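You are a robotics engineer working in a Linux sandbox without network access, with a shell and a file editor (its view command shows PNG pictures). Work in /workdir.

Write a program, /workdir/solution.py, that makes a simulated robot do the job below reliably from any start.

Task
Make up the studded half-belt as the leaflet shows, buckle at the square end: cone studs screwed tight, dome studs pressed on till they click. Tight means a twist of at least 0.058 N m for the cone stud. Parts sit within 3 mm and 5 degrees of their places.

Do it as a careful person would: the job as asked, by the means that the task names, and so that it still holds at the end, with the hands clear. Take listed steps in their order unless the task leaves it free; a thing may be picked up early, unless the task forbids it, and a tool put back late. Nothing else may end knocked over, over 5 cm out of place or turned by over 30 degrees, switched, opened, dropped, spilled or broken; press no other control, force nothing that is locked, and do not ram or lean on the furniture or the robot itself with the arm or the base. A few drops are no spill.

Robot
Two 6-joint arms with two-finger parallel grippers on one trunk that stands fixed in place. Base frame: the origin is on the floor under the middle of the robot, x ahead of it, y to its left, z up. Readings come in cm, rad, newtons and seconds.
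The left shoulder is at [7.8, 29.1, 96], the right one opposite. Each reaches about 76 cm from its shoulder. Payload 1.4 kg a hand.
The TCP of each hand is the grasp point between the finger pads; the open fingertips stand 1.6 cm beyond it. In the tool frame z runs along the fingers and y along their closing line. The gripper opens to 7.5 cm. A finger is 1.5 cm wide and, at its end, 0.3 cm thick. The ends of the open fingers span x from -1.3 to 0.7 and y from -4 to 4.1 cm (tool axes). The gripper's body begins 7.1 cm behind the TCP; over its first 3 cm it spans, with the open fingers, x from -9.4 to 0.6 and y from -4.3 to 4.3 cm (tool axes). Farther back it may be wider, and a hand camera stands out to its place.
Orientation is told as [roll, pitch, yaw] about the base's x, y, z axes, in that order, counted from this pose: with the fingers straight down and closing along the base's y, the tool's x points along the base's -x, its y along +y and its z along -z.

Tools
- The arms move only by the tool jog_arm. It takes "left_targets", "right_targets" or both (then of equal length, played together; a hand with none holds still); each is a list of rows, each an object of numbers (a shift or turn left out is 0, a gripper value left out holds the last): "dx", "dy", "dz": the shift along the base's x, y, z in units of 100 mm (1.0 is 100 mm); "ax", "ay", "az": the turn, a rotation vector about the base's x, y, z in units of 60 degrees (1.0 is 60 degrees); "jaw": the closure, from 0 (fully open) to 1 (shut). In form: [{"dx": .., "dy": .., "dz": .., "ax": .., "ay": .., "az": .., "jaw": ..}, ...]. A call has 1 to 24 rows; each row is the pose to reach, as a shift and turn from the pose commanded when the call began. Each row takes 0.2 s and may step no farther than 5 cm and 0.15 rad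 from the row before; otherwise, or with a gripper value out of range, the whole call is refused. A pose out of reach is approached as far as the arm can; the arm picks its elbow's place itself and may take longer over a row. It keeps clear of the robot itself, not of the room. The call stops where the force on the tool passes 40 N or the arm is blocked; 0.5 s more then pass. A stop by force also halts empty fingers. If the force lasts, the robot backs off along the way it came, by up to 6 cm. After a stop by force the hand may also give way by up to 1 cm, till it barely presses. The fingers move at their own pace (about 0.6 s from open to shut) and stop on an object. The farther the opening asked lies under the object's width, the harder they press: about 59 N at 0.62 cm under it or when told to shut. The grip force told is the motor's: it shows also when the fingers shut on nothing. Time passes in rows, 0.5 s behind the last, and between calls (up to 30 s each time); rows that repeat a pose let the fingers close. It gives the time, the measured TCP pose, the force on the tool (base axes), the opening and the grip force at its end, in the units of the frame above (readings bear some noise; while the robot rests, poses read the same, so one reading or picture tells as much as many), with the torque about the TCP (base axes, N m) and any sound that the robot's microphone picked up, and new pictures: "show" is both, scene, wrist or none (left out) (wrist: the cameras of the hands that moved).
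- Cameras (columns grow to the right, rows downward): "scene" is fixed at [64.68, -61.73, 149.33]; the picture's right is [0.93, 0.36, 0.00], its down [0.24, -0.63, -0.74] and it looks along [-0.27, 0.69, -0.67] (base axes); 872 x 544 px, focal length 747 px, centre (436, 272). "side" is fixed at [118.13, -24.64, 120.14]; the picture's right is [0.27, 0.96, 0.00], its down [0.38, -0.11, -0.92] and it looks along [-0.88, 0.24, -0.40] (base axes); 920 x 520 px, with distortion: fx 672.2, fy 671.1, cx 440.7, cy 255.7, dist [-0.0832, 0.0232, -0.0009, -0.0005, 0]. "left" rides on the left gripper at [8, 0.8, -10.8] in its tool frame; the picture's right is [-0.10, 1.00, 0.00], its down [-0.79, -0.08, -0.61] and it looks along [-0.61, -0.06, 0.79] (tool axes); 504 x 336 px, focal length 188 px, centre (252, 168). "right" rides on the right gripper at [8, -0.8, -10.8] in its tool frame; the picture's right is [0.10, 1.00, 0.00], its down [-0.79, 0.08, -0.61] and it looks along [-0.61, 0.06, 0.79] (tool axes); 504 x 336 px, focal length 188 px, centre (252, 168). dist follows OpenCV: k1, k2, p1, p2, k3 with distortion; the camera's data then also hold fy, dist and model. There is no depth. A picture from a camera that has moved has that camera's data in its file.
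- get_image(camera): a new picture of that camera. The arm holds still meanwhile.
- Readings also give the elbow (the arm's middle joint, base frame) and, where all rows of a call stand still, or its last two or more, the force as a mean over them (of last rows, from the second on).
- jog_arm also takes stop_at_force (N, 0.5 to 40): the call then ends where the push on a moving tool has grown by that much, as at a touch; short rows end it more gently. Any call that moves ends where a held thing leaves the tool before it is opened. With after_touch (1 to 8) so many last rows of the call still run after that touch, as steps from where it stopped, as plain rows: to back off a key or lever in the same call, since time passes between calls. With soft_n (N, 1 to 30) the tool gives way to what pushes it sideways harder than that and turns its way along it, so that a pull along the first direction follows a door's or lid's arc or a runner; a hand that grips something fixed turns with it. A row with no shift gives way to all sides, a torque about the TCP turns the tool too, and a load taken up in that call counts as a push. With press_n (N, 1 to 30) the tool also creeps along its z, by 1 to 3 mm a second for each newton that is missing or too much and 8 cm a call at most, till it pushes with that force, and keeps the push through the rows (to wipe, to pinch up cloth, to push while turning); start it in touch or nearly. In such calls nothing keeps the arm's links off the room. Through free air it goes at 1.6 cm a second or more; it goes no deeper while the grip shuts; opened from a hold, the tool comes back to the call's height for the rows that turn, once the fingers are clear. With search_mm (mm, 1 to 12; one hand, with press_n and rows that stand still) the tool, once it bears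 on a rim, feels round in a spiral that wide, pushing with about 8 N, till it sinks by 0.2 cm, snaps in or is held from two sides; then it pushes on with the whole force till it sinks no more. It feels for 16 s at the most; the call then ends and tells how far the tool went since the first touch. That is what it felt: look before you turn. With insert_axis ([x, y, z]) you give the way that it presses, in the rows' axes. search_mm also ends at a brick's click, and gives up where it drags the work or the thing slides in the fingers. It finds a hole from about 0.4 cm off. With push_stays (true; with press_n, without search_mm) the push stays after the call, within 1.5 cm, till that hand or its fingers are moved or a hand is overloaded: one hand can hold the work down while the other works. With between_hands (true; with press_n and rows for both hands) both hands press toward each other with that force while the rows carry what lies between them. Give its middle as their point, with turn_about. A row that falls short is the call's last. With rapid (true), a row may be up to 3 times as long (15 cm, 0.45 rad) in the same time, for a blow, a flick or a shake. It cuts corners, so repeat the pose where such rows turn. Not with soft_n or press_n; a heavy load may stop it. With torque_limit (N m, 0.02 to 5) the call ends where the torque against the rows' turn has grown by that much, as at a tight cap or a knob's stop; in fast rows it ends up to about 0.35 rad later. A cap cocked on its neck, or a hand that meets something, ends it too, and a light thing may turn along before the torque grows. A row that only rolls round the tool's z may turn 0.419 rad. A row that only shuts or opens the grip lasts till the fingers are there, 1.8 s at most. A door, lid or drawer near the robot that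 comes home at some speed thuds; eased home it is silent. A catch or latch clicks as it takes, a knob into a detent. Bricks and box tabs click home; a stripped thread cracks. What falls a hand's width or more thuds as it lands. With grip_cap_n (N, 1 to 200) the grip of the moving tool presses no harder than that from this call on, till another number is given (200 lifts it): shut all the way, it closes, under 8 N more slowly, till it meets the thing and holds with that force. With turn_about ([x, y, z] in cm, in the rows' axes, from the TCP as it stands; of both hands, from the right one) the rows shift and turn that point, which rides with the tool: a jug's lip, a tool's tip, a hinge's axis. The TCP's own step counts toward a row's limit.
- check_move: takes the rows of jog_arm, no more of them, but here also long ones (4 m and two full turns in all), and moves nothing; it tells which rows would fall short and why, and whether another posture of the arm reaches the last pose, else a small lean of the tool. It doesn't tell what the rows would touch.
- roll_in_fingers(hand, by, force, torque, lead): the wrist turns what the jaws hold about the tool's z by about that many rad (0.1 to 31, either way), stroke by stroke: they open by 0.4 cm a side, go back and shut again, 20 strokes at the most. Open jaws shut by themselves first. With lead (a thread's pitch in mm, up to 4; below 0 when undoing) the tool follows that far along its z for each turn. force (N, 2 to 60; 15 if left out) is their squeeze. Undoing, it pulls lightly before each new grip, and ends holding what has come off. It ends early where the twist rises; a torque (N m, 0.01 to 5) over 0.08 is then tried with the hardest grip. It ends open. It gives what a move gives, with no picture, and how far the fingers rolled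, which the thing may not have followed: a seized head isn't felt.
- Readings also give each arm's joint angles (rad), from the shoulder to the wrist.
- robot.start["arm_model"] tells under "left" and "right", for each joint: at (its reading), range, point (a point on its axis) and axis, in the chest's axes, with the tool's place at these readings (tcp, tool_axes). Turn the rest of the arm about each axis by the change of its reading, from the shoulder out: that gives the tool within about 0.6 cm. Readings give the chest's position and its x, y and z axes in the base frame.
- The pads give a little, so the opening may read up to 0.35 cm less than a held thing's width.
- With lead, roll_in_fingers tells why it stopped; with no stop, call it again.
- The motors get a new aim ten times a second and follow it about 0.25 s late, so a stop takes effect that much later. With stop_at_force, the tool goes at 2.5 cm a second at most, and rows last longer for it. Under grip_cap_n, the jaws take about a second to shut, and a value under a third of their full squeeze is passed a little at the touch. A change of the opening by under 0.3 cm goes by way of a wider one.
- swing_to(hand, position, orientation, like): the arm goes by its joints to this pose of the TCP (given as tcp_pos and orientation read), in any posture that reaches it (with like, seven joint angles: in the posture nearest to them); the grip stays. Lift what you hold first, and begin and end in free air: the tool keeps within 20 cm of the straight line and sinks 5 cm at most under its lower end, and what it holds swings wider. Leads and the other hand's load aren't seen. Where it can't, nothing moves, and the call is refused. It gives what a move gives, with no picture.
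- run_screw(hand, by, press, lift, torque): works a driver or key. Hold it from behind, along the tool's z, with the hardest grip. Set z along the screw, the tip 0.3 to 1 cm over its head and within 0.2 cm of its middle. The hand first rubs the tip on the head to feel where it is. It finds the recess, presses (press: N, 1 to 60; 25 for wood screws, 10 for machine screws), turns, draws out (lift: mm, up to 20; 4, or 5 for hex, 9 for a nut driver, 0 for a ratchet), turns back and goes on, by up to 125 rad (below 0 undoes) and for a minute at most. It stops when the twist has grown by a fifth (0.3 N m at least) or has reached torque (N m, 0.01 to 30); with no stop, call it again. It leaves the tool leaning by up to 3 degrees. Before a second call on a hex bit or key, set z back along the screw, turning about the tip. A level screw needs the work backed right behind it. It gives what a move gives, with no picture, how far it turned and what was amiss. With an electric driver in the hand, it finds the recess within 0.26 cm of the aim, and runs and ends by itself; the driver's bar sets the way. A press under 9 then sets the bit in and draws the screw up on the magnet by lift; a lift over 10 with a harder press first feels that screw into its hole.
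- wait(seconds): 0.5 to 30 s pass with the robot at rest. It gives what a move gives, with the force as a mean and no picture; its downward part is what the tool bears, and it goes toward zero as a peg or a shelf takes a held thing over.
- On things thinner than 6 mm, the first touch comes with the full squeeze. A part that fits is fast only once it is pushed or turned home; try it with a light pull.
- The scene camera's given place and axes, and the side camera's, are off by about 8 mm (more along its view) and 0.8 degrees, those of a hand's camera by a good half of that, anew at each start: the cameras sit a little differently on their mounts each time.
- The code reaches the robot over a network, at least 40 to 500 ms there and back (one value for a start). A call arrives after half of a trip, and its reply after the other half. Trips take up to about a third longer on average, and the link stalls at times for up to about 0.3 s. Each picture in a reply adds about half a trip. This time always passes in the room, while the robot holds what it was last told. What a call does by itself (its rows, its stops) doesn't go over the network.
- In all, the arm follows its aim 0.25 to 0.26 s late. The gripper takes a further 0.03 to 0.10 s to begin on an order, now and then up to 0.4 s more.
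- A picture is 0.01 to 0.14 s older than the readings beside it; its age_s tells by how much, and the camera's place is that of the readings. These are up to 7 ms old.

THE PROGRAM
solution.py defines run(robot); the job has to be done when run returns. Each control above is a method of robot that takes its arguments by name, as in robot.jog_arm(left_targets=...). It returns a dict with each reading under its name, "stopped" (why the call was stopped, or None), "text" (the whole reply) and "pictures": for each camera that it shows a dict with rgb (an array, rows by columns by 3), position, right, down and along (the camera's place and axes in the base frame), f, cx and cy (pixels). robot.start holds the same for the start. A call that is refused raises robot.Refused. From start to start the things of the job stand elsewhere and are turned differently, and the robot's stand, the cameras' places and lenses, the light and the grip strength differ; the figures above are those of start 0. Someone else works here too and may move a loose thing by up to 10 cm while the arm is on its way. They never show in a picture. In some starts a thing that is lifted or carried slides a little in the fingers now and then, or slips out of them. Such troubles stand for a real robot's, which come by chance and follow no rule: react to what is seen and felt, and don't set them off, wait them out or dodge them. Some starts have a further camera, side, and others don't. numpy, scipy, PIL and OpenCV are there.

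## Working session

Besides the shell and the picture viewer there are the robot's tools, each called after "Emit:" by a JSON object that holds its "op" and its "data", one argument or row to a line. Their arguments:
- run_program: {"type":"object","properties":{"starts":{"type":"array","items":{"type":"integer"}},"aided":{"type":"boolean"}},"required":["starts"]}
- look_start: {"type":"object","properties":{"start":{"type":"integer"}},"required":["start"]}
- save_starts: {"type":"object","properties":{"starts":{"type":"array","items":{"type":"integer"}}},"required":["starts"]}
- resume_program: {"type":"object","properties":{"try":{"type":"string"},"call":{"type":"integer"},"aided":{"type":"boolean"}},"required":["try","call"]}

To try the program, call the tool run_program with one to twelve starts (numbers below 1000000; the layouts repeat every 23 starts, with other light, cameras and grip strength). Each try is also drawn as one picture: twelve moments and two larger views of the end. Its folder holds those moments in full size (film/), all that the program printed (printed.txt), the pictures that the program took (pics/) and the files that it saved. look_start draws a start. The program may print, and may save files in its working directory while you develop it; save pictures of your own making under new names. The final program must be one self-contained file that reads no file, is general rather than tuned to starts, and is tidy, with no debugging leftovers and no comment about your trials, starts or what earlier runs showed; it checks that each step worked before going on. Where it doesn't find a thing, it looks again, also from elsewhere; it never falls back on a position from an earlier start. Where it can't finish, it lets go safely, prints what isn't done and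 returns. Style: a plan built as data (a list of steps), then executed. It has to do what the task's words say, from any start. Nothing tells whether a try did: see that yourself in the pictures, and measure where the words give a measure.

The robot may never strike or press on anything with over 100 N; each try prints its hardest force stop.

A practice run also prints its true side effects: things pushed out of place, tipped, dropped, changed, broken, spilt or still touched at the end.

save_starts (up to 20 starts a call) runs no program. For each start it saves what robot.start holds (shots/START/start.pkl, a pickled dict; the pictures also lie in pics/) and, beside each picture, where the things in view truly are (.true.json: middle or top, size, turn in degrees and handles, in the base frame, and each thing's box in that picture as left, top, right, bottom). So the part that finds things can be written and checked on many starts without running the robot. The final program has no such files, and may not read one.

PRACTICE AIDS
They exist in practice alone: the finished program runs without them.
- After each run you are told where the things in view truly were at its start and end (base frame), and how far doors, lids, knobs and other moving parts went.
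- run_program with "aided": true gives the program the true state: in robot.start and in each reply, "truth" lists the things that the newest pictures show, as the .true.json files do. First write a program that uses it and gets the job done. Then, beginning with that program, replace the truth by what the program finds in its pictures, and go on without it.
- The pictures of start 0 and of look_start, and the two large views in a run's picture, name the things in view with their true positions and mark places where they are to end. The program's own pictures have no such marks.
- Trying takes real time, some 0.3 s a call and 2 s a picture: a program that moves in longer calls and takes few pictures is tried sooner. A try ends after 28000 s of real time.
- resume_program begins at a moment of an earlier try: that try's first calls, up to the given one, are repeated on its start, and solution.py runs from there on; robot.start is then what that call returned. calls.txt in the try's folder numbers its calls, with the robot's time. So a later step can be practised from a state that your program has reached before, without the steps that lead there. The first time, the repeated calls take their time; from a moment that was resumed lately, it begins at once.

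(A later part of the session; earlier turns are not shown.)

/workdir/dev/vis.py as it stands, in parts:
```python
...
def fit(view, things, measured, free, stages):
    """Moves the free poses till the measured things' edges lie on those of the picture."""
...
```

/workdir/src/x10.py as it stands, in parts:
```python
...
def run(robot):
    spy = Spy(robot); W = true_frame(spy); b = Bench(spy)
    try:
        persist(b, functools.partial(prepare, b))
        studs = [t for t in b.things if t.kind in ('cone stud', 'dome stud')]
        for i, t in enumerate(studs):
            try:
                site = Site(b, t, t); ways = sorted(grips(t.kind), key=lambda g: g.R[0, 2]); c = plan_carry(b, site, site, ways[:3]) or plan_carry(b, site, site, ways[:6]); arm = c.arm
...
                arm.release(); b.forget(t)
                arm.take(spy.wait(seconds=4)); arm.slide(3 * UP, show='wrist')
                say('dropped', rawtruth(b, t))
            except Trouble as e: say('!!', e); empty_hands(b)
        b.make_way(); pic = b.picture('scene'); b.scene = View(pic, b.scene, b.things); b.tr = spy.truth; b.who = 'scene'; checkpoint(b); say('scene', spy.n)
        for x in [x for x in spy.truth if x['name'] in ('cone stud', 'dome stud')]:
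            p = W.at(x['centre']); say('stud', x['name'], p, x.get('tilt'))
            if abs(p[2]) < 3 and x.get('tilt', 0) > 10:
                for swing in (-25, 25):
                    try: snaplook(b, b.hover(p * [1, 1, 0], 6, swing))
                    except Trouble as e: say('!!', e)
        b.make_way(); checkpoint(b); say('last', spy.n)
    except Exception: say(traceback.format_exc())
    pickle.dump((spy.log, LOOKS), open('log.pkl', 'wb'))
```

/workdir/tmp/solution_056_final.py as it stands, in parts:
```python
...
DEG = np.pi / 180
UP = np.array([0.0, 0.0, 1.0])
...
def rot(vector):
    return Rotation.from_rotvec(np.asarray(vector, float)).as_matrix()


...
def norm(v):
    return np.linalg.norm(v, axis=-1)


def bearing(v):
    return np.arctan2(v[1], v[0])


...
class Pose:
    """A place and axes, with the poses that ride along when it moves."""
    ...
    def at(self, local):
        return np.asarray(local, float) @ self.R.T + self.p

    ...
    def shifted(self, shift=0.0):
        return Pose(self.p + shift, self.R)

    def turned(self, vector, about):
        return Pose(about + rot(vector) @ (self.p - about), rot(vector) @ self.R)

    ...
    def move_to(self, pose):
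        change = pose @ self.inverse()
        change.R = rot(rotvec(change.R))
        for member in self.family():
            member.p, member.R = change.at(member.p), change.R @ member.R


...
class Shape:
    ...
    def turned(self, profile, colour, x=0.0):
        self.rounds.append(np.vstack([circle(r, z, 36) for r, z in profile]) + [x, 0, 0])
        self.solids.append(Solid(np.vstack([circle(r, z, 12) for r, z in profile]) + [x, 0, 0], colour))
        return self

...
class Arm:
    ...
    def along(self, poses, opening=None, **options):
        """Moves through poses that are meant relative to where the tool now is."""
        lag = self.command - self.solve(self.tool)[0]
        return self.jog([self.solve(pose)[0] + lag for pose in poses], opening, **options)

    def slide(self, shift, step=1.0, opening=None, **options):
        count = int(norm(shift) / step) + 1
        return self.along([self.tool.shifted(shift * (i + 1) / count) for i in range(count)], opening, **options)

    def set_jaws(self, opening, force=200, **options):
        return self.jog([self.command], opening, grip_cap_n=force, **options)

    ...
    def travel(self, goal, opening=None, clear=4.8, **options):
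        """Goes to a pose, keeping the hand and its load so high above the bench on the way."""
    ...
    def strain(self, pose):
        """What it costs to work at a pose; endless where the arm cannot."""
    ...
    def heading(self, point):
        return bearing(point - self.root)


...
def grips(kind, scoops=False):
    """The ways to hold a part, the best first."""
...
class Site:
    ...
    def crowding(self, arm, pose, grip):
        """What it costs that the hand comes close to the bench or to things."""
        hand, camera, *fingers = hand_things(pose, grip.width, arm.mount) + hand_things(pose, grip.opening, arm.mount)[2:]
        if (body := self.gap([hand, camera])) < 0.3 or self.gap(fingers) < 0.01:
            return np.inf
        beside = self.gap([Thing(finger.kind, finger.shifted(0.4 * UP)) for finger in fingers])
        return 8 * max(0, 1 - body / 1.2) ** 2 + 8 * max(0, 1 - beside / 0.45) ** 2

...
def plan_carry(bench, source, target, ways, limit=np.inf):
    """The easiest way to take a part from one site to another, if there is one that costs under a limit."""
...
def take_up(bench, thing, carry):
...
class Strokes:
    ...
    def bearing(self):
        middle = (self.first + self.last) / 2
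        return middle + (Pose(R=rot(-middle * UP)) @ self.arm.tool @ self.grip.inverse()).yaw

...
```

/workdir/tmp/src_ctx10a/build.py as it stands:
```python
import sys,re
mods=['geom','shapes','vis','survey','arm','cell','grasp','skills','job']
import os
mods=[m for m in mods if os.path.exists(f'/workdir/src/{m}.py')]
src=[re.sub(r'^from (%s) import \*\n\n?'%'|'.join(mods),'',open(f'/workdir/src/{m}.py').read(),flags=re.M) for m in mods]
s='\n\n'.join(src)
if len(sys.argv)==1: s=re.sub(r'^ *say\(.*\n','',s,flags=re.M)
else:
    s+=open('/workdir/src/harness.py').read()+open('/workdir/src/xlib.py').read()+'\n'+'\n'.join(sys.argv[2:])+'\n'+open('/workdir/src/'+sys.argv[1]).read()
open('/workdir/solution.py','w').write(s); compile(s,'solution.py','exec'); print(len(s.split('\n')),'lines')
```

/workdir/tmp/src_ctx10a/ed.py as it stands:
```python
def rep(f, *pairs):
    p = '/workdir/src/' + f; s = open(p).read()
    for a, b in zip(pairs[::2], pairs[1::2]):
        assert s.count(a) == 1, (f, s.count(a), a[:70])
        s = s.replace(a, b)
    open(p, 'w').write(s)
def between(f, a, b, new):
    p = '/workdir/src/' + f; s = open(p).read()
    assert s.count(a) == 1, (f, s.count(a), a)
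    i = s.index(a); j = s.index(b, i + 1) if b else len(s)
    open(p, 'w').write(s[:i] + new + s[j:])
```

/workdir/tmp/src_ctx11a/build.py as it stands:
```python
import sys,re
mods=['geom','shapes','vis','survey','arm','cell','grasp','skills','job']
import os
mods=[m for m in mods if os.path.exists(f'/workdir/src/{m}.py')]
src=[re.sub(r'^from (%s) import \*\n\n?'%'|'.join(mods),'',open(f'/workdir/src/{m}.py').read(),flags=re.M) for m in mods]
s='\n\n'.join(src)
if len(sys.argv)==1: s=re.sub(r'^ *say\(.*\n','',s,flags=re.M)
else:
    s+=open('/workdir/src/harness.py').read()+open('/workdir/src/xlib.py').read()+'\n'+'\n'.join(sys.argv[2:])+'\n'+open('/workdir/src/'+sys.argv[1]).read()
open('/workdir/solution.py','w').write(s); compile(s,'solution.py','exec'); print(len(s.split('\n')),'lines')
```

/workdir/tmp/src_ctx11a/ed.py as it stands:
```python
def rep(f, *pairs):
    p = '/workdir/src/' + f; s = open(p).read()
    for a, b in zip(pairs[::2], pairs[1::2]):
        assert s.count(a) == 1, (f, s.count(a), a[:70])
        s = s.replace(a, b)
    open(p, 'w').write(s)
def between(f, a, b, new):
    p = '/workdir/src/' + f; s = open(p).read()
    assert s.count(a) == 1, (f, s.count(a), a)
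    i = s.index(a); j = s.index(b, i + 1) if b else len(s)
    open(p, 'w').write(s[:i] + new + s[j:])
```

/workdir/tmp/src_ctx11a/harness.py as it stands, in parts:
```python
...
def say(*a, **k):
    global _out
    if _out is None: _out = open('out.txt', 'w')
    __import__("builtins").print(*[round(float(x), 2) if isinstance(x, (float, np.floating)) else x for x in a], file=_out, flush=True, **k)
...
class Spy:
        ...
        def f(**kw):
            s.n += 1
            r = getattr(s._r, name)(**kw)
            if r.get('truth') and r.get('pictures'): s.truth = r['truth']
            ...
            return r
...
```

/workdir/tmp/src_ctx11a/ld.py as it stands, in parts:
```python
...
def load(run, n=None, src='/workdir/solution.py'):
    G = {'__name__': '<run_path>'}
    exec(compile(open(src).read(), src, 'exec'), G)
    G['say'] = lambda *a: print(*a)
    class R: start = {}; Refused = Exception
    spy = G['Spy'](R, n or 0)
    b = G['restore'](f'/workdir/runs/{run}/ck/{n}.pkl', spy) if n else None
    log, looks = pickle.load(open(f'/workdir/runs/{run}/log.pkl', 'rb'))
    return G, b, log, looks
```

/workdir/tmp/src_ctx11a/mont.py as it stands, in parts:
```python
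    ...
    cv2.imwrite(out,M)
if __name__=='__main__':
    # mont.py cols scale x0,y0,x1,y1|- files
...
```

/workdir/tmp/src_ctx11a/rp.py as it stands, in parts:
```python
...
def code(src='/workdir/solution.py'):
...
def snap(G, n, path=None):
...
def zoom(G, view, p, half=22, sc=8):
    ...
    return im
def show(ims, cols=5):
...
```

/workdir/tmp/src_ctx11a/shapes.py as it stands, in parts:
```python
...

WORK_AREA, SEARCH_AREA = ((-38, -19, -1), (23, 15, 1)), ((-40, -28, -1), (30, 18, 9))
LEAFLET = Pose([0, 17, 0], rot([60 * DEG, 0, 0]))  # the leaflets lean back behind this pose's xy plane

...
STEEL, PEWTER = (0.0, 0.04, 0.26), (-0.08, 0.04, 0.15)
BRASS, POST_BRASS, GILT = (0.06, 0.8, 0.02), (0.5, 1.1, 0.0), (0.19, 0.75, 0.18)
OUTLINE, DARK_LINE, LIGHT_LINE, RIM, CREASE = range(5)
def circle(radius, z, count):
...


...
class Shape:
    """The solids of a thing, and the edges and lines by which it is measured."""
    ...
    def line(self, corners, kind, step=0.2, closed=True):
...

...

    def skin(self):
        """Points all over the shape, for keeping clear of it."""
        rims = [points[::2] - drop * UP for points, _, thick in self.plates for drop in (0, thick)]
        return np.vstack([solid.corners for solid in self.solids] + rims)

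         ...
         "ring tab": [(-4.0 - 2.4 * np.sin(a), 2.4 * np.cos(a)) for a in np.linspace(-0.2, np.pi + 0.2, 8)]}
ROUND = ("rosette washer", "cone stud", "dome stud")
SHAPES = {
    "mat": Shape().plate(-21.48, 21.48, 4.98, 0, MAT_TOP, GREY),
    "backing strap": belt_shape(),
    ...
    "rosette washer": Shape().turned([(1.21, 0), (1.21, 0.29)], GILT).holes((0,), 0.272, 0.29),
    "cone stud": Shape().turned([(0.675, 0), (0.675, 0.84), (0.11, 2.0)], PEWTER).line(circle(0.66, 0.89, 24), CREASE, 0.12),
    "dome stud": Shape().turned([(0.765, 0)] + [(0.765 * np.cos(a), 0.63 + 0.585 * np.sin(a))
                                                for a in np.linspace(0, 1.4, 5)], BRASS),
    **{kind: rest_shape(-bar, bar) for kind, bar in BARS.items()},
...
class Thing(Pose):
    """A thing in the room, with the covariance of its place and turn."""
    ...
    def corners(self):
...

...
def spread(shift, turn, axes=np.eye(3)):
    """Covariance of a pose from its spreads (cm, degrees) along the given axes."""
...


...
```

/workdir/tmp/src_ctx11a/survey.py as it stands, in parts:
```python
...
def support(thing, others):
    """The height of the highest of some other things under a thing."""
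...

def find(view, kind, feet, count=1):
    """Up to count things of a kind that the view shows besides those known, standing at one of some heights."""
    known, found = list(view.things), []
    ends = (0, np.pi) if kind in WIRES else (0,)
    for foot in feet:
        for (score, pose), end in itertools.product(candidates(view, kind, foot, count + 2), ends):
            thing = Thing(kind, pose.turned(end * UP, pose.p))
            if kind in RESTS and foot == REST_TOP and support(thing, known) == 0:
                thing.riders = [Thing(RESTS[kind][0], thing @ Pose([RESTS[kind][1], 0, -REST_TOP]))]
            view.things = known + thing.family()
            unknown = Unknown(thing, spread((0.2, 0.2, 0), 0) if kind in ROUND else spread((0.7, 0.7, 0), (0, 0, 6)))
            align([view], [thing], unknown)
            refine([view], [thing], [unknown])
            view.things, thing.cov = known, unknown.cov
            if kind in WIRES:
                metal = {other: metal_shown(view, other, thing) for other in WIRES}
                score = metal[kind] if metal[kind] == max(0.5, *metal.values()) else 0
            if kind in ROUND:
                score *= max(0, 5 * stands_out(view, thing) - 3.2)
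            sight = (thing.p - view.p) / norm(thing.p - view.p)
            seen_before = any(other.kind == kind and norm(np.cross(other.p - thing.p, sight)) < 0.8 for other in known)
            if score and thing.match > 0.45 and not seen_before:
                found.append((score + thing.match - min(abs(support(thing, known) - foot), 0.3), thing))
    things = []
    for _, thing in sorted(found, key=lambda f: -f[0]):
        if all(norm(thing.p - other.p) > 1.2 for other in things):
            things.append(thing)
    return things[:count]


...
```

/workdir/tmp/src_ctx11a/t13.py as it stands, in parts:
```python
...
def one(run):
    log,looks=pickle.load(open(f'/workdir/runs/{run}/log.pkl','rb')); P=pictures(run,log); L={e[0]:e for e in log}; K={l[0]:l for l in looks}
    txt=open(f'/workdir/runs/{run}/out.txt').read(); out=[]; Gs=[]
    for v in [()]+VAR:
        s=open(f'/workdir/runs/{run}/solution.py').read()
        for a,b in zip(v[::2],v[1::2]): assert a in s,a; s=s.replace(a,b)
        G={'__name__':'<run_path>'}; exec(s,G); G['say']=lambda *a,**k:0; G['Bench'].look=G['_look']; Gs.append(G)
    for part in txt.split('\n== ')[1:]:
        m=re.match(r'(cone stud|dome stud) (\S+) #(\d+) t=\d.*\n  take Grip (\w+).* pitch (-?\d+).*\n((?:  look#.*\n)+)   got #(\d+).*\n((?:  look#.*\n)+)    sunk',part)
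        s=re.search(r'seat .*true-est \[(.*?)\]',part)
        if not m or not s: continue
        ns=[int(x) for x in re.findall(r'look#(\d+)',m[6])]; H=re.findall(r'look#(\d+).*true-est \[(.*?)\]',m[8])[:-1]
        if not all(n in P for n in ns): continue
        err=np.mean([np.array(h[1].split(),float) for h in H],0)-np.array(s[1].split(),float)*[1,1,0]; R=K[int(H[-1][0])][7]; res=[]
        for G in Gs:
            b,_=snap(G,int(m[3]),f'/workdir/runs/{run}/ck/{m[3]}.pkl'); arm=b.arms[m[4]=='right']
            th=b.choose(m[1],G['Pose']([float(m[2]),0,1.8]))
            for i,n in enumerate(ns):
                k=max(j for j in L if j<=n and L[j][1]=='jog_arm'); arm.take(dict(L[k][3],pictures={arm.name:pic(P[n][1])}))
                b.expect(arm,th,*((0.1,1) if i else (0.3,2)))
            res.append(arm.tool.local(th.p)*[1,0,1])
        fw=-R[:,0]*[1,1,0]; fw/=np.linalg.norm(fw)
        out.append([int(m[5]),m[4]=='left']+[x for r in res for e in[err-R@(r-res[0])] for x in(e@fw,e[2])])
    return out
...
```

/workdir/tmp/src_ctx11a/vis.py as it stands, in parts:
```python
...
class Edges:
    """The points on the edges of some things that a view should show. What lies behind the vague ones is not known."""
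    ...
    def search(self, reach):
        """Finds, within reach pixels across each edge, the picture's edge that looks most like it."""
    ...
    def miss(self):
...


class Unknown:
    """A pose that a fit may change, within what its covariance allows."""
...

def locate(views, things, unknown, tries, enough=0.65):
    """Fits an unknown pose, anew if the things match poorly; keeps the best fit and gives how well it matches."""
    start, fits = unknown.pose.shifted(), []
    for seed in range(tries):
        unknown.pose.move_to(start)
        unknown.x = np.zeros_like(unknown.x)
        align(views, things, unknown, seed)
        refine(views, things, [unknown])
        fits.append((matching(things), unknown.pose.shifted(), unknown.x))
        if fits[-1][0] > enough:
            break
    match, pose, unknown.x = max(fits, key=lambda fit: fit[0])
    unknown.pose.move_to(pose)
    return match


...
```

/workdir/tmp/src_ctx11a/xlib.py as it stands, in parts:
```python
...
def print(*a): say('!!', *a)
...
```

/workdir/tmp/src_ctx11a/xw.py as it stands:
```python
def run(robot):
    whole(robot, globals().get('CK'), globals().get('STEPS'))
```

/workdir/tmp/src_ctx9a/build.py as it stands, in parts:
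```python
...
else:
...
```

```bash
cd /workdir/src; grep -h "dropped" ../runs/057_start299/out.txt | head -4 | cut -c1-420; python - <<'E'
from ed import *
rep('x10.py', """c = plan_carry(b, site, site, grips(t.kind)); arm = c.arm
                take_up(b, t, c)
                arm.slide(3.2 * UP)
                d = rot(i * 1.7 * UP)[:, 0]
                arm.slide(-1.0 * d)
                arm.along([arm.tool.shifted(k * d).turned(k * 6 * DEG * arm.tool.R[:, 1], arm.tool.p + k * d) for k in (1, 2, 3)], 4.0)
""", """ways = sorted(grips(t.kind), key=lambda g: g.R[0, 2]); c = plan_carry(b, site, site, ways[:3]) or plan_carry(b, site, site, ways[:6]); arm = c.arm
                p = t.p.copy(); take_up(b, t, c)
                rng = np.random.default_rng(spy.n + int(abs(p[0]) * 100))
                for k in range(30):
                    goal = Pose(p + (2 + 2 * rng.random()) * UP, rot((arm.heading(p) + rng.uniform(-1.7, 1.7)) * UP)) @ ways[-1]
                    goal = goal.turned(10 * DEG * goal.R[:, 1] * -1, goal.p)
                    if arm.strain(goal) < 4 and site.crowding(arm, goal, c.grip) < 3: break
                arm.travel(goal); say('tilt held', t.tilt / DEG); arm.set_jaws(4.0)
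""")
E
python build.py x10.py
```

```text
dropped {'name': 'dome stud', 'centre': [39.7, -0.3, 74.6], 'size': [1.6, 1.6, 1.2], 'yaw': -171.0, 'tilt': 0, 'foot_top_z': [74.0, 75.2]}
dropped {'name': 'dome stud', 'centre': [34.0, 7.4, 74.6], 'size': [1.6, 1.6, 1.2], 'yaw': 74.0, 'tilt': 0, 'foot_top_z': [74.0, 75.2]}
dropped {'name': 'dome stud', 'centre': [37.0, -3.0, 74.6], 'size': [1.6, 1.6, 1.2], 'yaw': 8.0, 'tilt': 0, 'foot_top_z': [74.0, 75.2]}
dropped {'name': 'cone stud', 'centre': [30.4, 3.0, 75.0], 'size': [1.4, 1.4, 2.0], 'yaw': -153.0, 'tilt': 0, 'foot_top_z': [74.0, 76.0]}
2017 lines
```

Emit:
{"op": "run_program", "data": {
  "starts": [303,304,305,306],
  "aided": true
}}

```text
start 303: the program ran to its end; ended at 311 s after 102 calls; force stops 0; side effects: none; picture: runs/058_start303/film.png
truly, at the start (base frame, cm): buckle tab middle [27.6, 15.6, 75.5], turned -35.0 degrees; ring tab middle [51.6, -14.1, 75.5], turned 134.0 degrees; filler strip middle [70.5, 6.7, 75.5], turned -15.0 degrees; face strap middle [55.4, 22.2, 75.4], turned -44.0 degrees; rosette washer middle [41.6, 5.3, 75.3], turned -45.0 degrees; rosette washer middle [45.6, 1.4, 75.3], turned -45.0 degrees; cone stud middle [30.8, 6.5, 75.0], turned -51.0 degrees; cone stud middle [34.3, 1.1, 75.0], turned 77.0 degrees; cone stud middle [52.3, -6.5, 75.0], turned -70.0 degrees; cone stud middle [38.8, 2.6, 75.0], turned -58.0 degrees; dome stud middle [35.9, 4.8, 74.6], turned 60.0 degrees; dome stud middle [39.6, -1.9, 74.6], turned -10.0 degrees; dome stud middle [50.0, -2.6, 74.6], turned 18.0 degrees; strap rest middle [27.8, 15.5, 74.6], turned -35.0 degrees; brown box lid flap middle [18.2, 37.6, 74.1], turned to 0.0 degrees (shut 90.0, open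 0.0); backing strap middle [49.1, 9.6, 75.6], turned -45.0 degrees
truly, at the end (base frame, cm): buckle tab middle [27.6, 15.6, 75.5], turned -35.0 degrees; ring tab middle [51.6, -14.1, 75.5], turned 134.0 degrees; filler strip middle [70.5, 6.7, 75.5], turned -15.0 degrees; face strap middle [55.4, 22.2, 75.4], turned -44.0 degrees; rosette washer middle [41.8, 4.8, 75.3], turned -45.0 degrees; rosette washer middle [45.7, 1.3, 75.3], turned -45.0 degrees; cone stud middle [30.5, 6.6, 75.0], turned -114.0 degrees; cone stud middle [34.3, 1.1, 75.0], turned 76.0 degrees; cone stud middle [52.4, -6.1, 74.7], turned 174.0 degrees; cone stud middle [37.3, 1.2, 74.5], turned -49.0 degrees; dome stud middle [32.5, 4.0, 74.6], turned 59.0 degrees; dome stud middle [34.9, -0.7, 74.6], turned -26.0 degrees; dome stud middle [49.5, -6.4, 74.6], turned -41.0 degrees; brown box lid flap middle [18.2, 37.6, 74.1], turned to 0.0 degrees (shut 90.0, open 0.0); brown box left lid wing middle [19.8, 50.6, 74.1], turned to 0.0 degrees (shut 90.0, open 0.0); brown box lid middle [12.3, 43.5, 74.1], turned to 0.0 degrees (shut 90.0, open 0.0)
truly, parts that move: brown box lid flap turns from 90 (shut) to 0 (open) degrees: 0 at the start, 0 to 0 on the way, 0 at the end; brown box left lid wing turns from 90 (shut) to 0 (open) degrees: 0 at the start, 0 to 0 on the way, 0 at the end; brown box lid turns from 90 (shut) to 0 (open) degrees: 0 at the start, 0 to 0 on the way, 0 at the end

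start 304: the program ran to its end; ended at 403 s after 126 calls; force stops 0; side effects: none; picture: runs/058_start304/film.png
truly, at the start (base frame, cm): buckle tab middle [34.8, 14.2, 75.5], turned -96.0 degrees; ring tab middle [40.7, -22.4, 75.5], turned 96.0 degrees; filler strip middle [65.9, -21.7, 75.5], turned -75.0 degrees; face strap middle [62.3, 9.2, 75.4], turned -96.0 degrees; rosette washer middle [43.2, -0.7, 75.3], turned -90.0 degrees; rosette washer middle [43.2, -6.3, 75.3], turned -90.0 degrees; cone stud middle [36.5, -0.1, 75.0], turned -96.0 degrees; cone stud middle [32.4, 4.2, 75.0], turned 3.0 degrees; cone stud middle [35.4, -3.5, 75.0], turned -76.0 degrees; cone stud middle [34.2, -17.3, 75.0], turned 6.0 degrees; dome stud middle [43.0, 8.4, 74.6], turned 14.0 degrees; dome stud middle [37.7, 4.2, 74.6], turned 31.0 degrees; dome stud middle [43.5, -12.1, 74.6], turned -38.0 degrees; strap rest middle [40.7, -22.3, 74.6], turned -84.0 degrees; washer rest middle [43.2, -3.5, 74.6], turned -90.0 degrees; strap rest middle [34.8, 14.0, 74.6], turned -96.0 degrees
truly, at the end (base frame, cm): buckle tab middle [34.8, 14.2, 75.5], turned -96.0 degrees; ring tab middle [40.7, -22.4, 75.5], turned 96.0 degrees; filler strip middle [65.9, -21.7, 75.5], turned -75.0 degrees; face strap middle [62.3, 9.2, 75.4], turned -96.0 degrees; rosette washer middle [43.2, -0.7, 75.3], turned -90.0 degrees; rosette washer middle [43.2, -6.3, 75.3], turned -90.0 degrees; cone stud middle [34.8, -1.6, 74.7], turned -72.0 degrees; cone stud middle [31.8, 6.2, 74.5], turned 63.0 degrees; cone stud middle [35.0, -4.1, 75.0], turned 94.0 degrees; cone stud middle [34.0, -16.7, 75.0], turned 73.0 degrees; dome stud middle [41.1, 11.4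, 74.6], turned -95.0 degrees; dome stud middle [33.7, 5.2, 74.6], turned 56.0 degrees; dome stud middle [43.0, -12.1, 74.7], turned -141.0 degrees; strap rest middle [40.7, -22.3, 74.6], turned -84.0 degrees
truly, parts that move: brown box right lid wing turns from 90 (shut) to 0 (open) degrees: 0 at the start, 0 to 0 on the way, 0 at the end; brown box lid flap turns from 90 (shut) to 0 (open) degrees: 0 at the start, 0 to 0 on the way, 0 at the end; brown box lid turns from 90 (shut) to 0 (open) degrees: 0 at the start, 0 to 0 on the way, 0 at the end; brown box right back ear turns from 90 (shut) to 0 (open) degrees: 0 at the start, 0 to 0 on the way, 0 at the end; brown box right side turns from 90 (shut) to 0 (open) degrees: 0 at the start, 0 to 0 on the way, 0 at the end

start 305: the program ran to its end; ended at 377 s after 117 calls; force stops 0; side effects: none; picture: runs/058_start305/film.png
truly, at the start (base frame, cm): buckle tab middle [28.5, 9.5, 75.5], turned -25.0 degrees; ring tab middle [56.5, -16.8, 75.5], turned 140.0 degrees; filler strip middle [72.7, 0.8, 75.5], turned -57.0 degrees; face strap middle [52.7, 20.7, 75.4], turned -45.0 degrees; rosette washer middle [48.1, -0.9, 75.3], turned -47.0 degrees; rosette washer middle [52.0, -5.0, 75.3], turned -47.0 degrees; cone stud middle [36.1, 3.5, 75.0], turned -51.0 degrees; cone stud middle [41.5, 2.0, 75.0], turned -37.0 degrees; cone stud middle [38.3, -4.7, 75.0], turned 61.0 degrees; cone stud middle [46.2, -12.5, 75.0], turned 15.0 degrees; dome stud middle [44.8, 3.3, 74.6], turned 152.0 degrees; dome stud middle [43.9, -4.1, 74.6], turned -51.0 degrees; dome stud middle [41.6, -8.3, 74.6], turned -50.0 degrees; strap rest middle [28.6, 9.4, 74.6], turned -25.0 degrees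; brown box lid flap middle [21.8, 34.1, 74.1], turned to 0.0 degrees (shut 90.0, open 0.0); strap rest middle [52.7, 20.7, 74.6], turned -45.0 degrees
truly, at the end (base frame, cm): buckle tab middle [28.5, 9.5, 75.5], turned -25.0 degrees; ring tab middle [56.5, -16.8, 75.5], turned 140.0 degrees; filler strip middle [72.7, 0.8, 75.5], turned -57.0 degrees; face strap middle [52.7, 20.7, 75.4], turned -45.0 degrees; rosette washer middle [48.1, -0.9, 75.3], turned -47.0 degrees; rosette washer middle [52.0, -5.0, 75.3], turned -47.0 degrees; cone stud middle [35.7, 1.5, 74.5], turned 7.0 degrees; cone stud middle [42.3, 3.1, 74.5], turned 49.0 degrees; cone stud middle [33.4, -5.4, 75.0], turned -24.0 degrees; cone stud middle [44.8, -11.8, 74.5], turned -122.0 degrees; dome stud middle [38.8, 4.9, 74.7], turned -165.0 degrees; dome stud middle [44.1, -9.5, 74.6], turned 150.0 degrees; dome stud middle [41.4, -8.1, 74.7], turned -52.0 degrees; brown box lid flap middle [21.8, 34.1, 74.1], turned to 0.0 degrees (shut 90.0, open 0.0); brown box left lid wing middle [23.4, 47.1, 74.1], turned to 0.0 degrees (shut 90.0, open 0.0); brown box lid middle [15.9, 40.0, 74.1], turned to 0.0 degrees (shut 90.0, open 0.0)
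truly, parts that move: brown box lid flap turns from 90 (shut) to 0 (open) degrees: 0 at the start, 0 to 0 on the way, 0 at the end; brown box left lid wing turns from 90 (shut) to 0 (open) degrees: 0 at the start, 0 to 0 on the way, 0 at the end; brown box lid turns from 90 (shut) to 0 (open) degrees: 0 at the start, 0 to 0 on the way, 0 at the end

start 306: the program ran to its end; ended at 109 s after 33 calls; force stops 0; side effects: none; picture: runs/058_start306/film.png
truly, at the start (base frame, cm): buckle tab middle [31.7, 8.3, 75.5], turned -69.0 degrees; ring tab middle [52.9, -11.6, 75.5], turned 137.0 degrees; filler strip middle [72.1, 5.1, 75.5], turned -53.0 degrees; face strap middle [57.5, 19.1, 75.4], turned -44.0 degrees; rosette washer middle [43.2, 3.8, 75.3], turned -48.0 degrees; rosette washer middle [47.0, -0.4, 75.3], turned -48.0 degrees; cone stud middle [36.9, -2.0, 75.0], turned 119.0 degrees; cone stud middle [39.2, -6.7, 75.0], turned -61.0 degrees; cone stud middle [44.0, -9.2, 75.0], turned -166.0 degrees; cone stud middle [51.7, -21.6, 75.0], turned -141.0 degrees; dome stud middle [40.7, 0.0, 74.6], turned -73.0 degrees; dome stud middle [43.0, -5.1, 74.6], turned -47.0 degrees; dome stud middle [59.9, -10.3, 74.6], turned -127.0 degrees; strap rest middle [31.8, 8.1, 74.6], turned -69.0 degrees; strap rest middle [52.8, -11.6, 74.6], turned -43.0 degrees; washer rest middle [45.1, 1.7, 74.6], turned -48.0 degrees
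truly, at the end (base frame, cm): buckle tab middle [31.7, 8.3, 75.5], turned -69.0 degrees; ring tab middle [52.9, -11.6, 75.5], turned 137.0 degrees; filler strip middle [72.1, 5.1, 75.5], turned -53.0 degrees; face strap middle [57.5, 19.1, 75.4], turned -44.0 degrees; rosette washer middle [43.2, 3.8, 75.3], turned -48.0 degrees; rosette washer middle [47.0, -0.4, 75.3], turned -48.0 degrees; cone stud middle [36.9, -2.0, 75.0], turned 119.0 degrees; cone stud middle [39.1, -6.7, 75.0], turned -63.0 degrees; cone stud middle [44.0, -9.2, 75.0], turned -166.0 degrees; cone stud middle [51.7, -21.6, 75.0], turned -141.0 degrees; dome stud middle [36.8, 1.3, 74.6], turned 15.0 degrees; dome stud middle [40.5, -7.5, 74.6], turned -128.0 degrees; dome stud middle [59.9, -10.3, 74.6], turned -127.0 degrees; washer rest middle [45.1, 1.7, 74.6], turned -48.0 degrees; strap rest middle [52.8, -11.6, 74.6], turned -43.0 degrees; backing strap middle [52.7, 6.0, 75.6], turned -45.0 degrees
truly, parts that move: brown box lid flap turns from 90 (shut) to 0 (open) degrees: 0 at the start, 0 to 0 on the way, 0 at the end; brown box left lid wing turns from 90 (shut) to 0 (open) degrees: 0 at the start, 0 to 0 on the way, 0 at the end; brown box lid turns from 90 (shut) to 0 (open) degrees: 0 at the start, 0 to 0 on the way, 0 at the end
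```

```bash
cd /workdir/runs; for d in 057_start299 058_*; do echo $d; grep -h "^stud\|^scene\|^last\|!!\|Error\|tilt held" $d/out.txt | cut -c1-100 | tr '\n' ';'; echo; ls $d/ck | tr '\n' ' '; echo; done; grep -h dropped 058*/out.txt | grep -v "'tilt': 0," | cut -c1-200
```

```text
057_start299
scene 88;stud cone stud [ -8.49 -13.51   0.5 ] 115;stud cone stud [ -9.06 -17.9    1.  ] 0;stud cone stud [  9.33 -11.25   1.  ] 0;stud cone stud [  4.45 -18.96   1.  ] 0;stud dome stud [ -9.62 -12.24   0.6 ] 0;stud dome stud [ -0.15 -17.47   0.6 ] 0;stud dome stud [ -0.15 -13.65   0.6 ] 0;last 92;
88.pkl 90.pkl 91.pkl 92.pkl 
058_start303
tilt held 81.58;tilt held 81.74;tilt held 82.59;tilt held 81.82;tilt held 82.14;!! the cone stud is not where it should be;tilt held 81.9;scene 89;stud cone stud [-11.64 -15.27   1.  ] 0;stud cone stud [ -5.06 -16.47   1.  ] 0;stud cone stud [12.83 -8.76  0.7 ] 90;stud cone stud [ -3.01 -14.28   0.5 ] 115;stud dome stud [ -8.39 -15.69   0.6 ] 0;stud dome stud [ -3.36 -17.32   0.6 ] 180;stud dome stud [ 10.99 -11.02   0.6 ] 0;last 102;
101.pkl 102.pkl 89.pkl 90.pkl 91.pkl 92.pkl 95.pkl 98.pkl 
058_start304
tilt held 81.68;tilt held 81.87;tilt held 81.7;tilt held 82.68;tilt held 81.88;tilt held 81.79;tilt held 81.53;scene 108;stud cone stud [ -1.9 -16.7   0.7] 90;stud cone stud [ -9.7 -19.7   0.5] 115;stud cone stud [  0.6 -16.5   1. ] 0;stud cone stud [ 13.2 -17.5   1. ] 0;stud dome stud [-14.9 -10.4   0.6] 0;stud dome stud [ -8.7 -17.8   0.6] 0;stud dome stud [ 8.6 -8.5  0.7] 148;last 126;
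108.pkl 110.pkl 114.pkl 118.pkl 121.pkl 124.pkl 125.pkl 126.pkl 
058_start305
tilt held 81.53;tilt held 82.54;tilt held 81.92;tilt held 82.74;tilt held 81.84;tilt held 81.55;tilt held 82.35;scene 97;stud cone stud [ -9.36 -15.2    0.5 ] 115;stud cone stud [-5.82 -9.4   0.5 ] 115;stud cone stud [ -6.11 -21.7    1.  ] 0;stud cone stud [  6.48 -18.17   0.5 ] 115;stud dome stud [ -9.57 -10.6    0.7 ] 148;stud dome stud [  4.36 -17.04   0.6 ] 180;stud dome stud [  1.46 -17.96   0.7 ] 108;last 117;
102.pkl 103.pkl 104.pkl 106.pkl 107.pkl 110.pkl 111.pkl 113.pkl 114.pkl 115.pkl 116.pkl 117.pkl 97.pkl 99.pkl 
058_start306
tilt held 81.69;tilt held 81.38;AttributeError: 'NoneType' object has no attribute 'arm';

dropped {'name': 'dome stud', 'centre': [34.9, -0.7, 74.6], 'size': [1.6, 1.6, 1.2], 'yaw': -26.0, 'tilt': 180, 'foot_top_z': [74.0, 75.2]}
dropped {'name': 'cone stud', 'centre': [37.0, 1.1, 74.5], 'size': [1.4, 1.4, 2.0], 'yaw': -52.0, 'tilt': 115, 'foot_top_z': [73.3, 75.8]}
dropped {'name': 'cone stud', 'centre': [52.4, -6.1, 74.7], 'size': [1.4, 1.4, 2.0], 'yaw': 174.0, 'tilt': 90, 'foot_top_z': [73.7, 75.6]}
dropped {'name': 'dome stud', 'centre': [43.0, -12.1, 74.7], 'size': [1.6, 1.6, 1.2], 'yaw': -141.0, 'tilt': 148, 'foot_top_z': [73.6, 75.7]}
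dropped {'name': 'cone stud', 'centre': [31.8, 6.2, 74.5], 'size': [1.4, 1.4, 2.0], 'yaw': 63.0, 'tilt': 115, 'foot_top_z': [73.3, 75.8]}
dropped {'name': 'cone stud', 'centre': [34.8, -1.6, 74.7], 'size': [1.4, 1.4, 2.0], 'yaw': -72.0, 'tilt': 90, 'foot_top_z': [73.7, 75.6]}
dropped {'name': 'dome stud', 'centre': [41.4, -8.1, 74.7], 'size': [1.6, 1.6, 1.2], 'yaw': -50.0, 'tilt': 108, 'foot_top_z': [73.6, 75.8]}
dropped {'name': 'dome stud', 'centre': [41.4, -8.1, 74.7], 'size': [1.6, 1.6, 1.2], 'yaw': -52.0, 'tilt': 108, 'foot_top_z': [73.6, 75.8]}
dropped {'name': 'cone stud', 'centre': [35.7, 1.5, 74.5], 'size': [1.4, 1.4, 2.0], 'yaw': 7.0, 'tilt': 115, 'foot_top_z': [73.3, 75.8]}
dropped {'name': 'cone stud', 'centre': [42.3, 3.1, 74.5], 'size': [1.4, 1.4, 2.0], 'yaw': 49.0, 'tilt': 115, 'foot_top_z': [73.3, 75.8]}
dropped {'name': 'cone stud', 'centre': [44.8, -11.8, 74.5], 'size': [1.4, 1.4, 2.0], 'yaw': -122.0, 'tilt': 115, 'foot_top_z': [73.3, 75.8]}ls: cannot access '058_start306/ck': No such file or directory
```

```bash
cd /workdir/src; export OPENBLAS_NUM_THREADS=1; cat > t18.py <<'E'
from rp import *
import re,sys
def cases(G, runs):
    for run in runs:
        out=open(f'/workdir/runs/{run}/out.txt').read()
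        if '\nscene ' not in out: continue
        out=out[out.index('\nscene '):]
        for m in re.finditer(r'stud (\w+ stud) \[([^\]]*)\] (\d+)\n((?:(?!stud |last).*\n)*)',out):
            ns=[int(n) for n in re.findall(r'look#(\d+)',m[4])]
            if len(ns)==2:
                views=[]
                for n in ns:
                    b,arm=snap(G,n,f'/workdir/runs/{run}/ck/{n}.pkl'); views.append(G['_look'](b,arm))
                p=np.array(m[2].split(),float); W=G['Spy'].W
                x=min([x for x in b.tr if x['name']==m[1]],key=lambda x:np.linalg.norm(W.at(x['centre'])-p))
                yield run,m[1],W.at(x['centre']),x['tilt'],views,b
RUNS=['057_start299','058_start303','058_start304','058_start305']
if __name__=='__main__':
    G=code(); ims=[]
    for run,kind,p,tilt,views,b in cases(G,RUNS):
        for v in views:
            im=zoom(G,v,p,16,5); cv2.putText(im,str(tilt),(2,12),0,0.45,(0,255,255),1); ims.append(im)
    show(ims,8)
E
python t18.py
```

```text
(no output)
```

View /workdir/tmp/m.png

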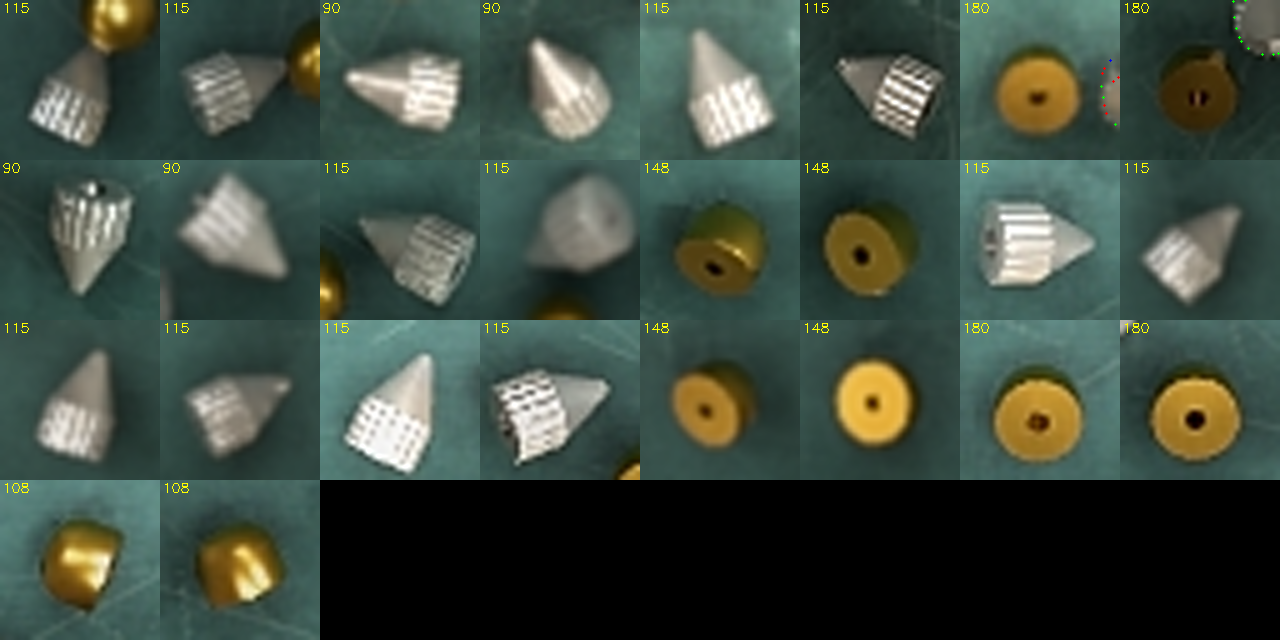

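```bash
cd /workdir/src; export OPENBLAS_NUM_THREADS=1; python - <<'E'
from ed import *
rep('shapes.py', '''    def skin(self):''', '''    def underside(self, radius, bore):
        return self.line(circle(radius, 0, 24), CREASE, 0.12).line(circle(bore, 0, 24)[::-1], RIM, 0.06)

    def skin(self):''',
'''    "cone stud": Shape().turned([(0.675, 0), (0.675, 0.84), (0.11, 2.0)], PEWTER).line(circle(0.66, 0.89, 24), CREASE, 0.12),
''', '''    "cone stud": (Shape().turned([(0.675, 0), (0.675, 0.84), (0.11, 2.0)], PEWTER)
                  .line(circle(0.66, 0.89, 24), CREASE, 0.12).underside(0.675, 0.2)),
''', "for a in np.linspace(0, 1.4, 5)], BRASS),", "for a in np.linspace(0, 1.4, 5)], BRASS).underside(0.765, 0.17),",
'''ROUND = ("rosette washer", "cone stud", "dome stud")
''', '''ROUND = ("rosette washer", "cone stud", "dome stud")
TOPPLED = {"cone stud": (90, 115), "dome stud": (104, 148, 180)}  # the tilts, in degrees, at which a fallen stud can lie
''')
rep('vis.py', '''def locate(views''', '''def closeness(views, thing):
    """A stricter measure than its match of how well a thing's edges lie on the pictures'."""
    sets = [Edges(view, [thing], 1.0).search(1.5) for view in views]
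    scores = np.concatenate([e.weight * np.exp(-2 * e.miss() ** 2) for e in sets])
    return scores.sum() / max(len(scores), 20)


def locate(views''')
rep('survey.py', '''def find(view, kind''', '''def tipped(middle, heading, tilt):
    """The pose of a stud whose axis leans toward a heading."""
    return Pose(middle, rot(heading * UP) @ rot([0, tilt, 0])) @ Pose(-STUD_MIDDLE)


def fit_toppled(views, thing):
    """Lays a stud on its side or its head if that fits some pictures clearly better than standing."""
    middle, standing = thing.at(STUD_MIDDLE), thing.shifted()
    level = support(thing, views[0].things)
    fits = [(closeness(views, thing) + 0.05, thing.match, standing)]
    for tilt in TOPPLED[thing.kind]:
        for heading in np.arange(0, 360, 45 if tilt < 180 else 360):
            thing.move_to(tipped(middle, heading * DEG, tilt * DEG))
            thing.move_to(thing.shifted((level - thing.corners[:, 2].min()) * UP))
            match = locate(views, [thing], Unknown(thing, spread((0.3, 0.3, 0.1), (3, 3, 18))), 1)
            fits.append((closeness(views, thing), match, thing.shifted()))
    _, thing.match, pose = max(fits, key=lambda fit: fit[0])
    thing.move_to(pose)
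    return fits


def find(view, kind''')
rep('shapes.py', "\nWORK_AREA, SEARCH", "STUD_MIDDLE = 0.4 * UP  # of the straight part, by which a stud is held\n\nWORK_AREA, SEARCH")
E
python build.py xw.py; cat > t19.py <<'E'
from t18 import *
import time
G=code(); globals().update({k:G[k] for k in 'Thing Pose locate Unknown spread fit_toppled DEG bearing norm UP'.split()}); ims=[]; rng=np.random.default_rng(0)
for run,kind,p,tilt,views,b in cases(G,RUNS):
    W=G['Spy'].W; base=[list(v.things) for v in views]
    todo=[(kind,p,tilt)]+[(x['name'],W.at(x['centre']),0) for x in b.tr if 'stud' in x['name'] and x['tilt']==0 and norm(W.at(x['centre'])-p)<5.5 and all(norm(t.p-W.at(x['centre']))>1.5 for t in b.things)]
    for kind,p,tilt in todo:
        t=Thing(kind,Pose((p+rng.normal(0,0.25,3))*[1,1,0]))
        for v,k in zip(views,base): v.things=k+[t]
        t0=time.time(); m=locate(views,[t],Unknown(t,spread(0.3,0)),3,0.85); z=t.p[2]
        fits=fit_toppled(views,t); srt=sorted(fits[1:],key=lambda f:-f[0])
        print(run[-3:],kind[:4],tilt,f'up m{m:.2f} z{z:.2f} c{fits[0][0]-0.05:.2f} |',*[f'{c:.2f}/{q.tilt/DEG:.0f}/{bearing(q.R[:,2])/DEG:.0f}' for c,m,q in srt[:5]],'err',t.at([0,0,1.0 if 'cone' in kind else 0.6])-p,f'{time.time()-t0:.0f}s')
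        if tilt:
            for v in views:
                im=zoom(G,v,p,16,5); cv2.putText(im,str(tilt),(2,12),0,0.45,(0,255,255),1); ims.append(im)
show(ims,8)
E
python t19.py
```

```text
2022 lines
299 cone 115 up m0.54 z0.02 c0.41 | 0.79/115/129 0.78/115/130 0.76/115/131 0.61/90/137 0.50/91/130 err [ 0.01 -0.05  0.05] 2s
299 cone 0 up m0.75 z-0.08 c0.57 | 0.36/89/-41 0.35/115/179 0.34/117/136 0.32/90/134 0.32/115/-150 err [-0.01 -0.   -0.08] 2s
299 dome 0 up m0.87 z-0.01 c0.77 | 0.62/104/85 0.54/104/137 0.50/148/-54 0.50/147/-178 0.49/148/4 err [ 0.05  0.03 -0.01] 2s
303 cone 90 up m0.58 z0.25 c0.34 | 0.73/90/-50 0.73/90/-49 0.72/90/-47 0.51/113/-34 0.46/114/-23 err [ 0.09  0.02 -0.04] 2s
303 dome 0 up m0.96 z-0.03 c0.80 | 0.52/105/177 0.47/105/-5 0.42/148/137 0.42/105/87 0.42/150/-91 err [ 0.07 -0.06 -0.03] 2s
303 cone 115 up m0.56 z0.18 c0.39 | 0.80/115/-84 0.80/114/-85 0.79/114/-86 0.67/90/-93 0.67/90/-91 err [0.07 0.02 0.07] 2s
303 dome 180 up m0.93 z0.32 c0.82 | 0.83/179/55 0.61/148/48 0.61/105/81 0.60/104/6 0.59/148/7 err [0.11 0.02 0.32] 1s
303 dome 0 up m1.00 z-0.05 c0.87 | 0.57/104/-43 0.54/148/-37 0.53/105/9 0.51/105/126 0.47/104/179 err [ 0.06 -0.02 -0.05] 1s
304 cone 90 up m0.61 z-0.06 c0.38 | 0.71/88/108 0.71/88/108 0.45/115/105 0.39/90/-102 0.36/116/97 err [-0.07 -0.08 -0.02] 3s
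304 cone 0 up m0.78 z-0.04 c0.63 | 0.35/115/-88 0.34/115/79 0.34/90/51 0.34/116/58 0.34/90/-125 err [-0.07 -0.06 -0.04] 2s
304 cone 115 up m0.70 z-0.03 c0.44 | 0.78/115/18 0.75/115/15 0.54/90/2 0.46/90/-85 0.43/115/-91 err [-0.13 -0.03  0.07] 3s
304 dome 0 up m0.80 z-0.30 c0.61 | 0.42/148/-85 0.40/149/-46 0.38/105/-134 0.38/148/127 0.37/105/-4 err [-0.15  0.11 -0.3 ] 2s
304 dome 148 up m0.79 z0.06 c0.59 | 0.81/148/-128 0.79/149/-123 0.72/148/-138 0.52/104/123 0.51/103/0 err [-0.04  0.06 -0.08] 2s
305 cone 115 up m0.68 z-0.01 c0.43 | 0.80/113/153 0.80/113/154 0.69/117/149 0.55/92/159 0.54/91/163 err [ 0.04 -0.05  0.03] 2s
305 cone 115 up m0.64 z0.08 c0.31 | 0.78/114/138 0.78/114/139 0.77/115/137 0.55/89/148 0.53/90/139 err [0.02 0.02 0.07] 3s
305 cone 115 up m0.69 z-0.01 c0.45 | 0.88/114/-158 0.86/114/-159 0.67/91/-152 0.66/91/-153 0.46/114/71 err [0.08 0.04 0.1 ] 3s
305 dome 148 up m0.77 z0.02 c0.57 | 0.85/149/75 0.84/148/71 0.56/106/2 0.56/148/-9 0.54/149/120 err [-0.01  0.02 -0.09] 2s
305 dome 180 up m0.93 z0.42 c0.82 | 0.89/179/10 0.61/148/94 0.60/104/45 0.59/103/0 0.56/148/124 err [0.09 0.04 0.01] 2s
305 dome 108 up m0.60 z0.10 c0.42 | 0.74/106/-47 0.50/148/-134 0.47/104/-76 0.47/148/-167 0.47/148/94 err [ 0.08  0.01 -0.02] 2s
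```

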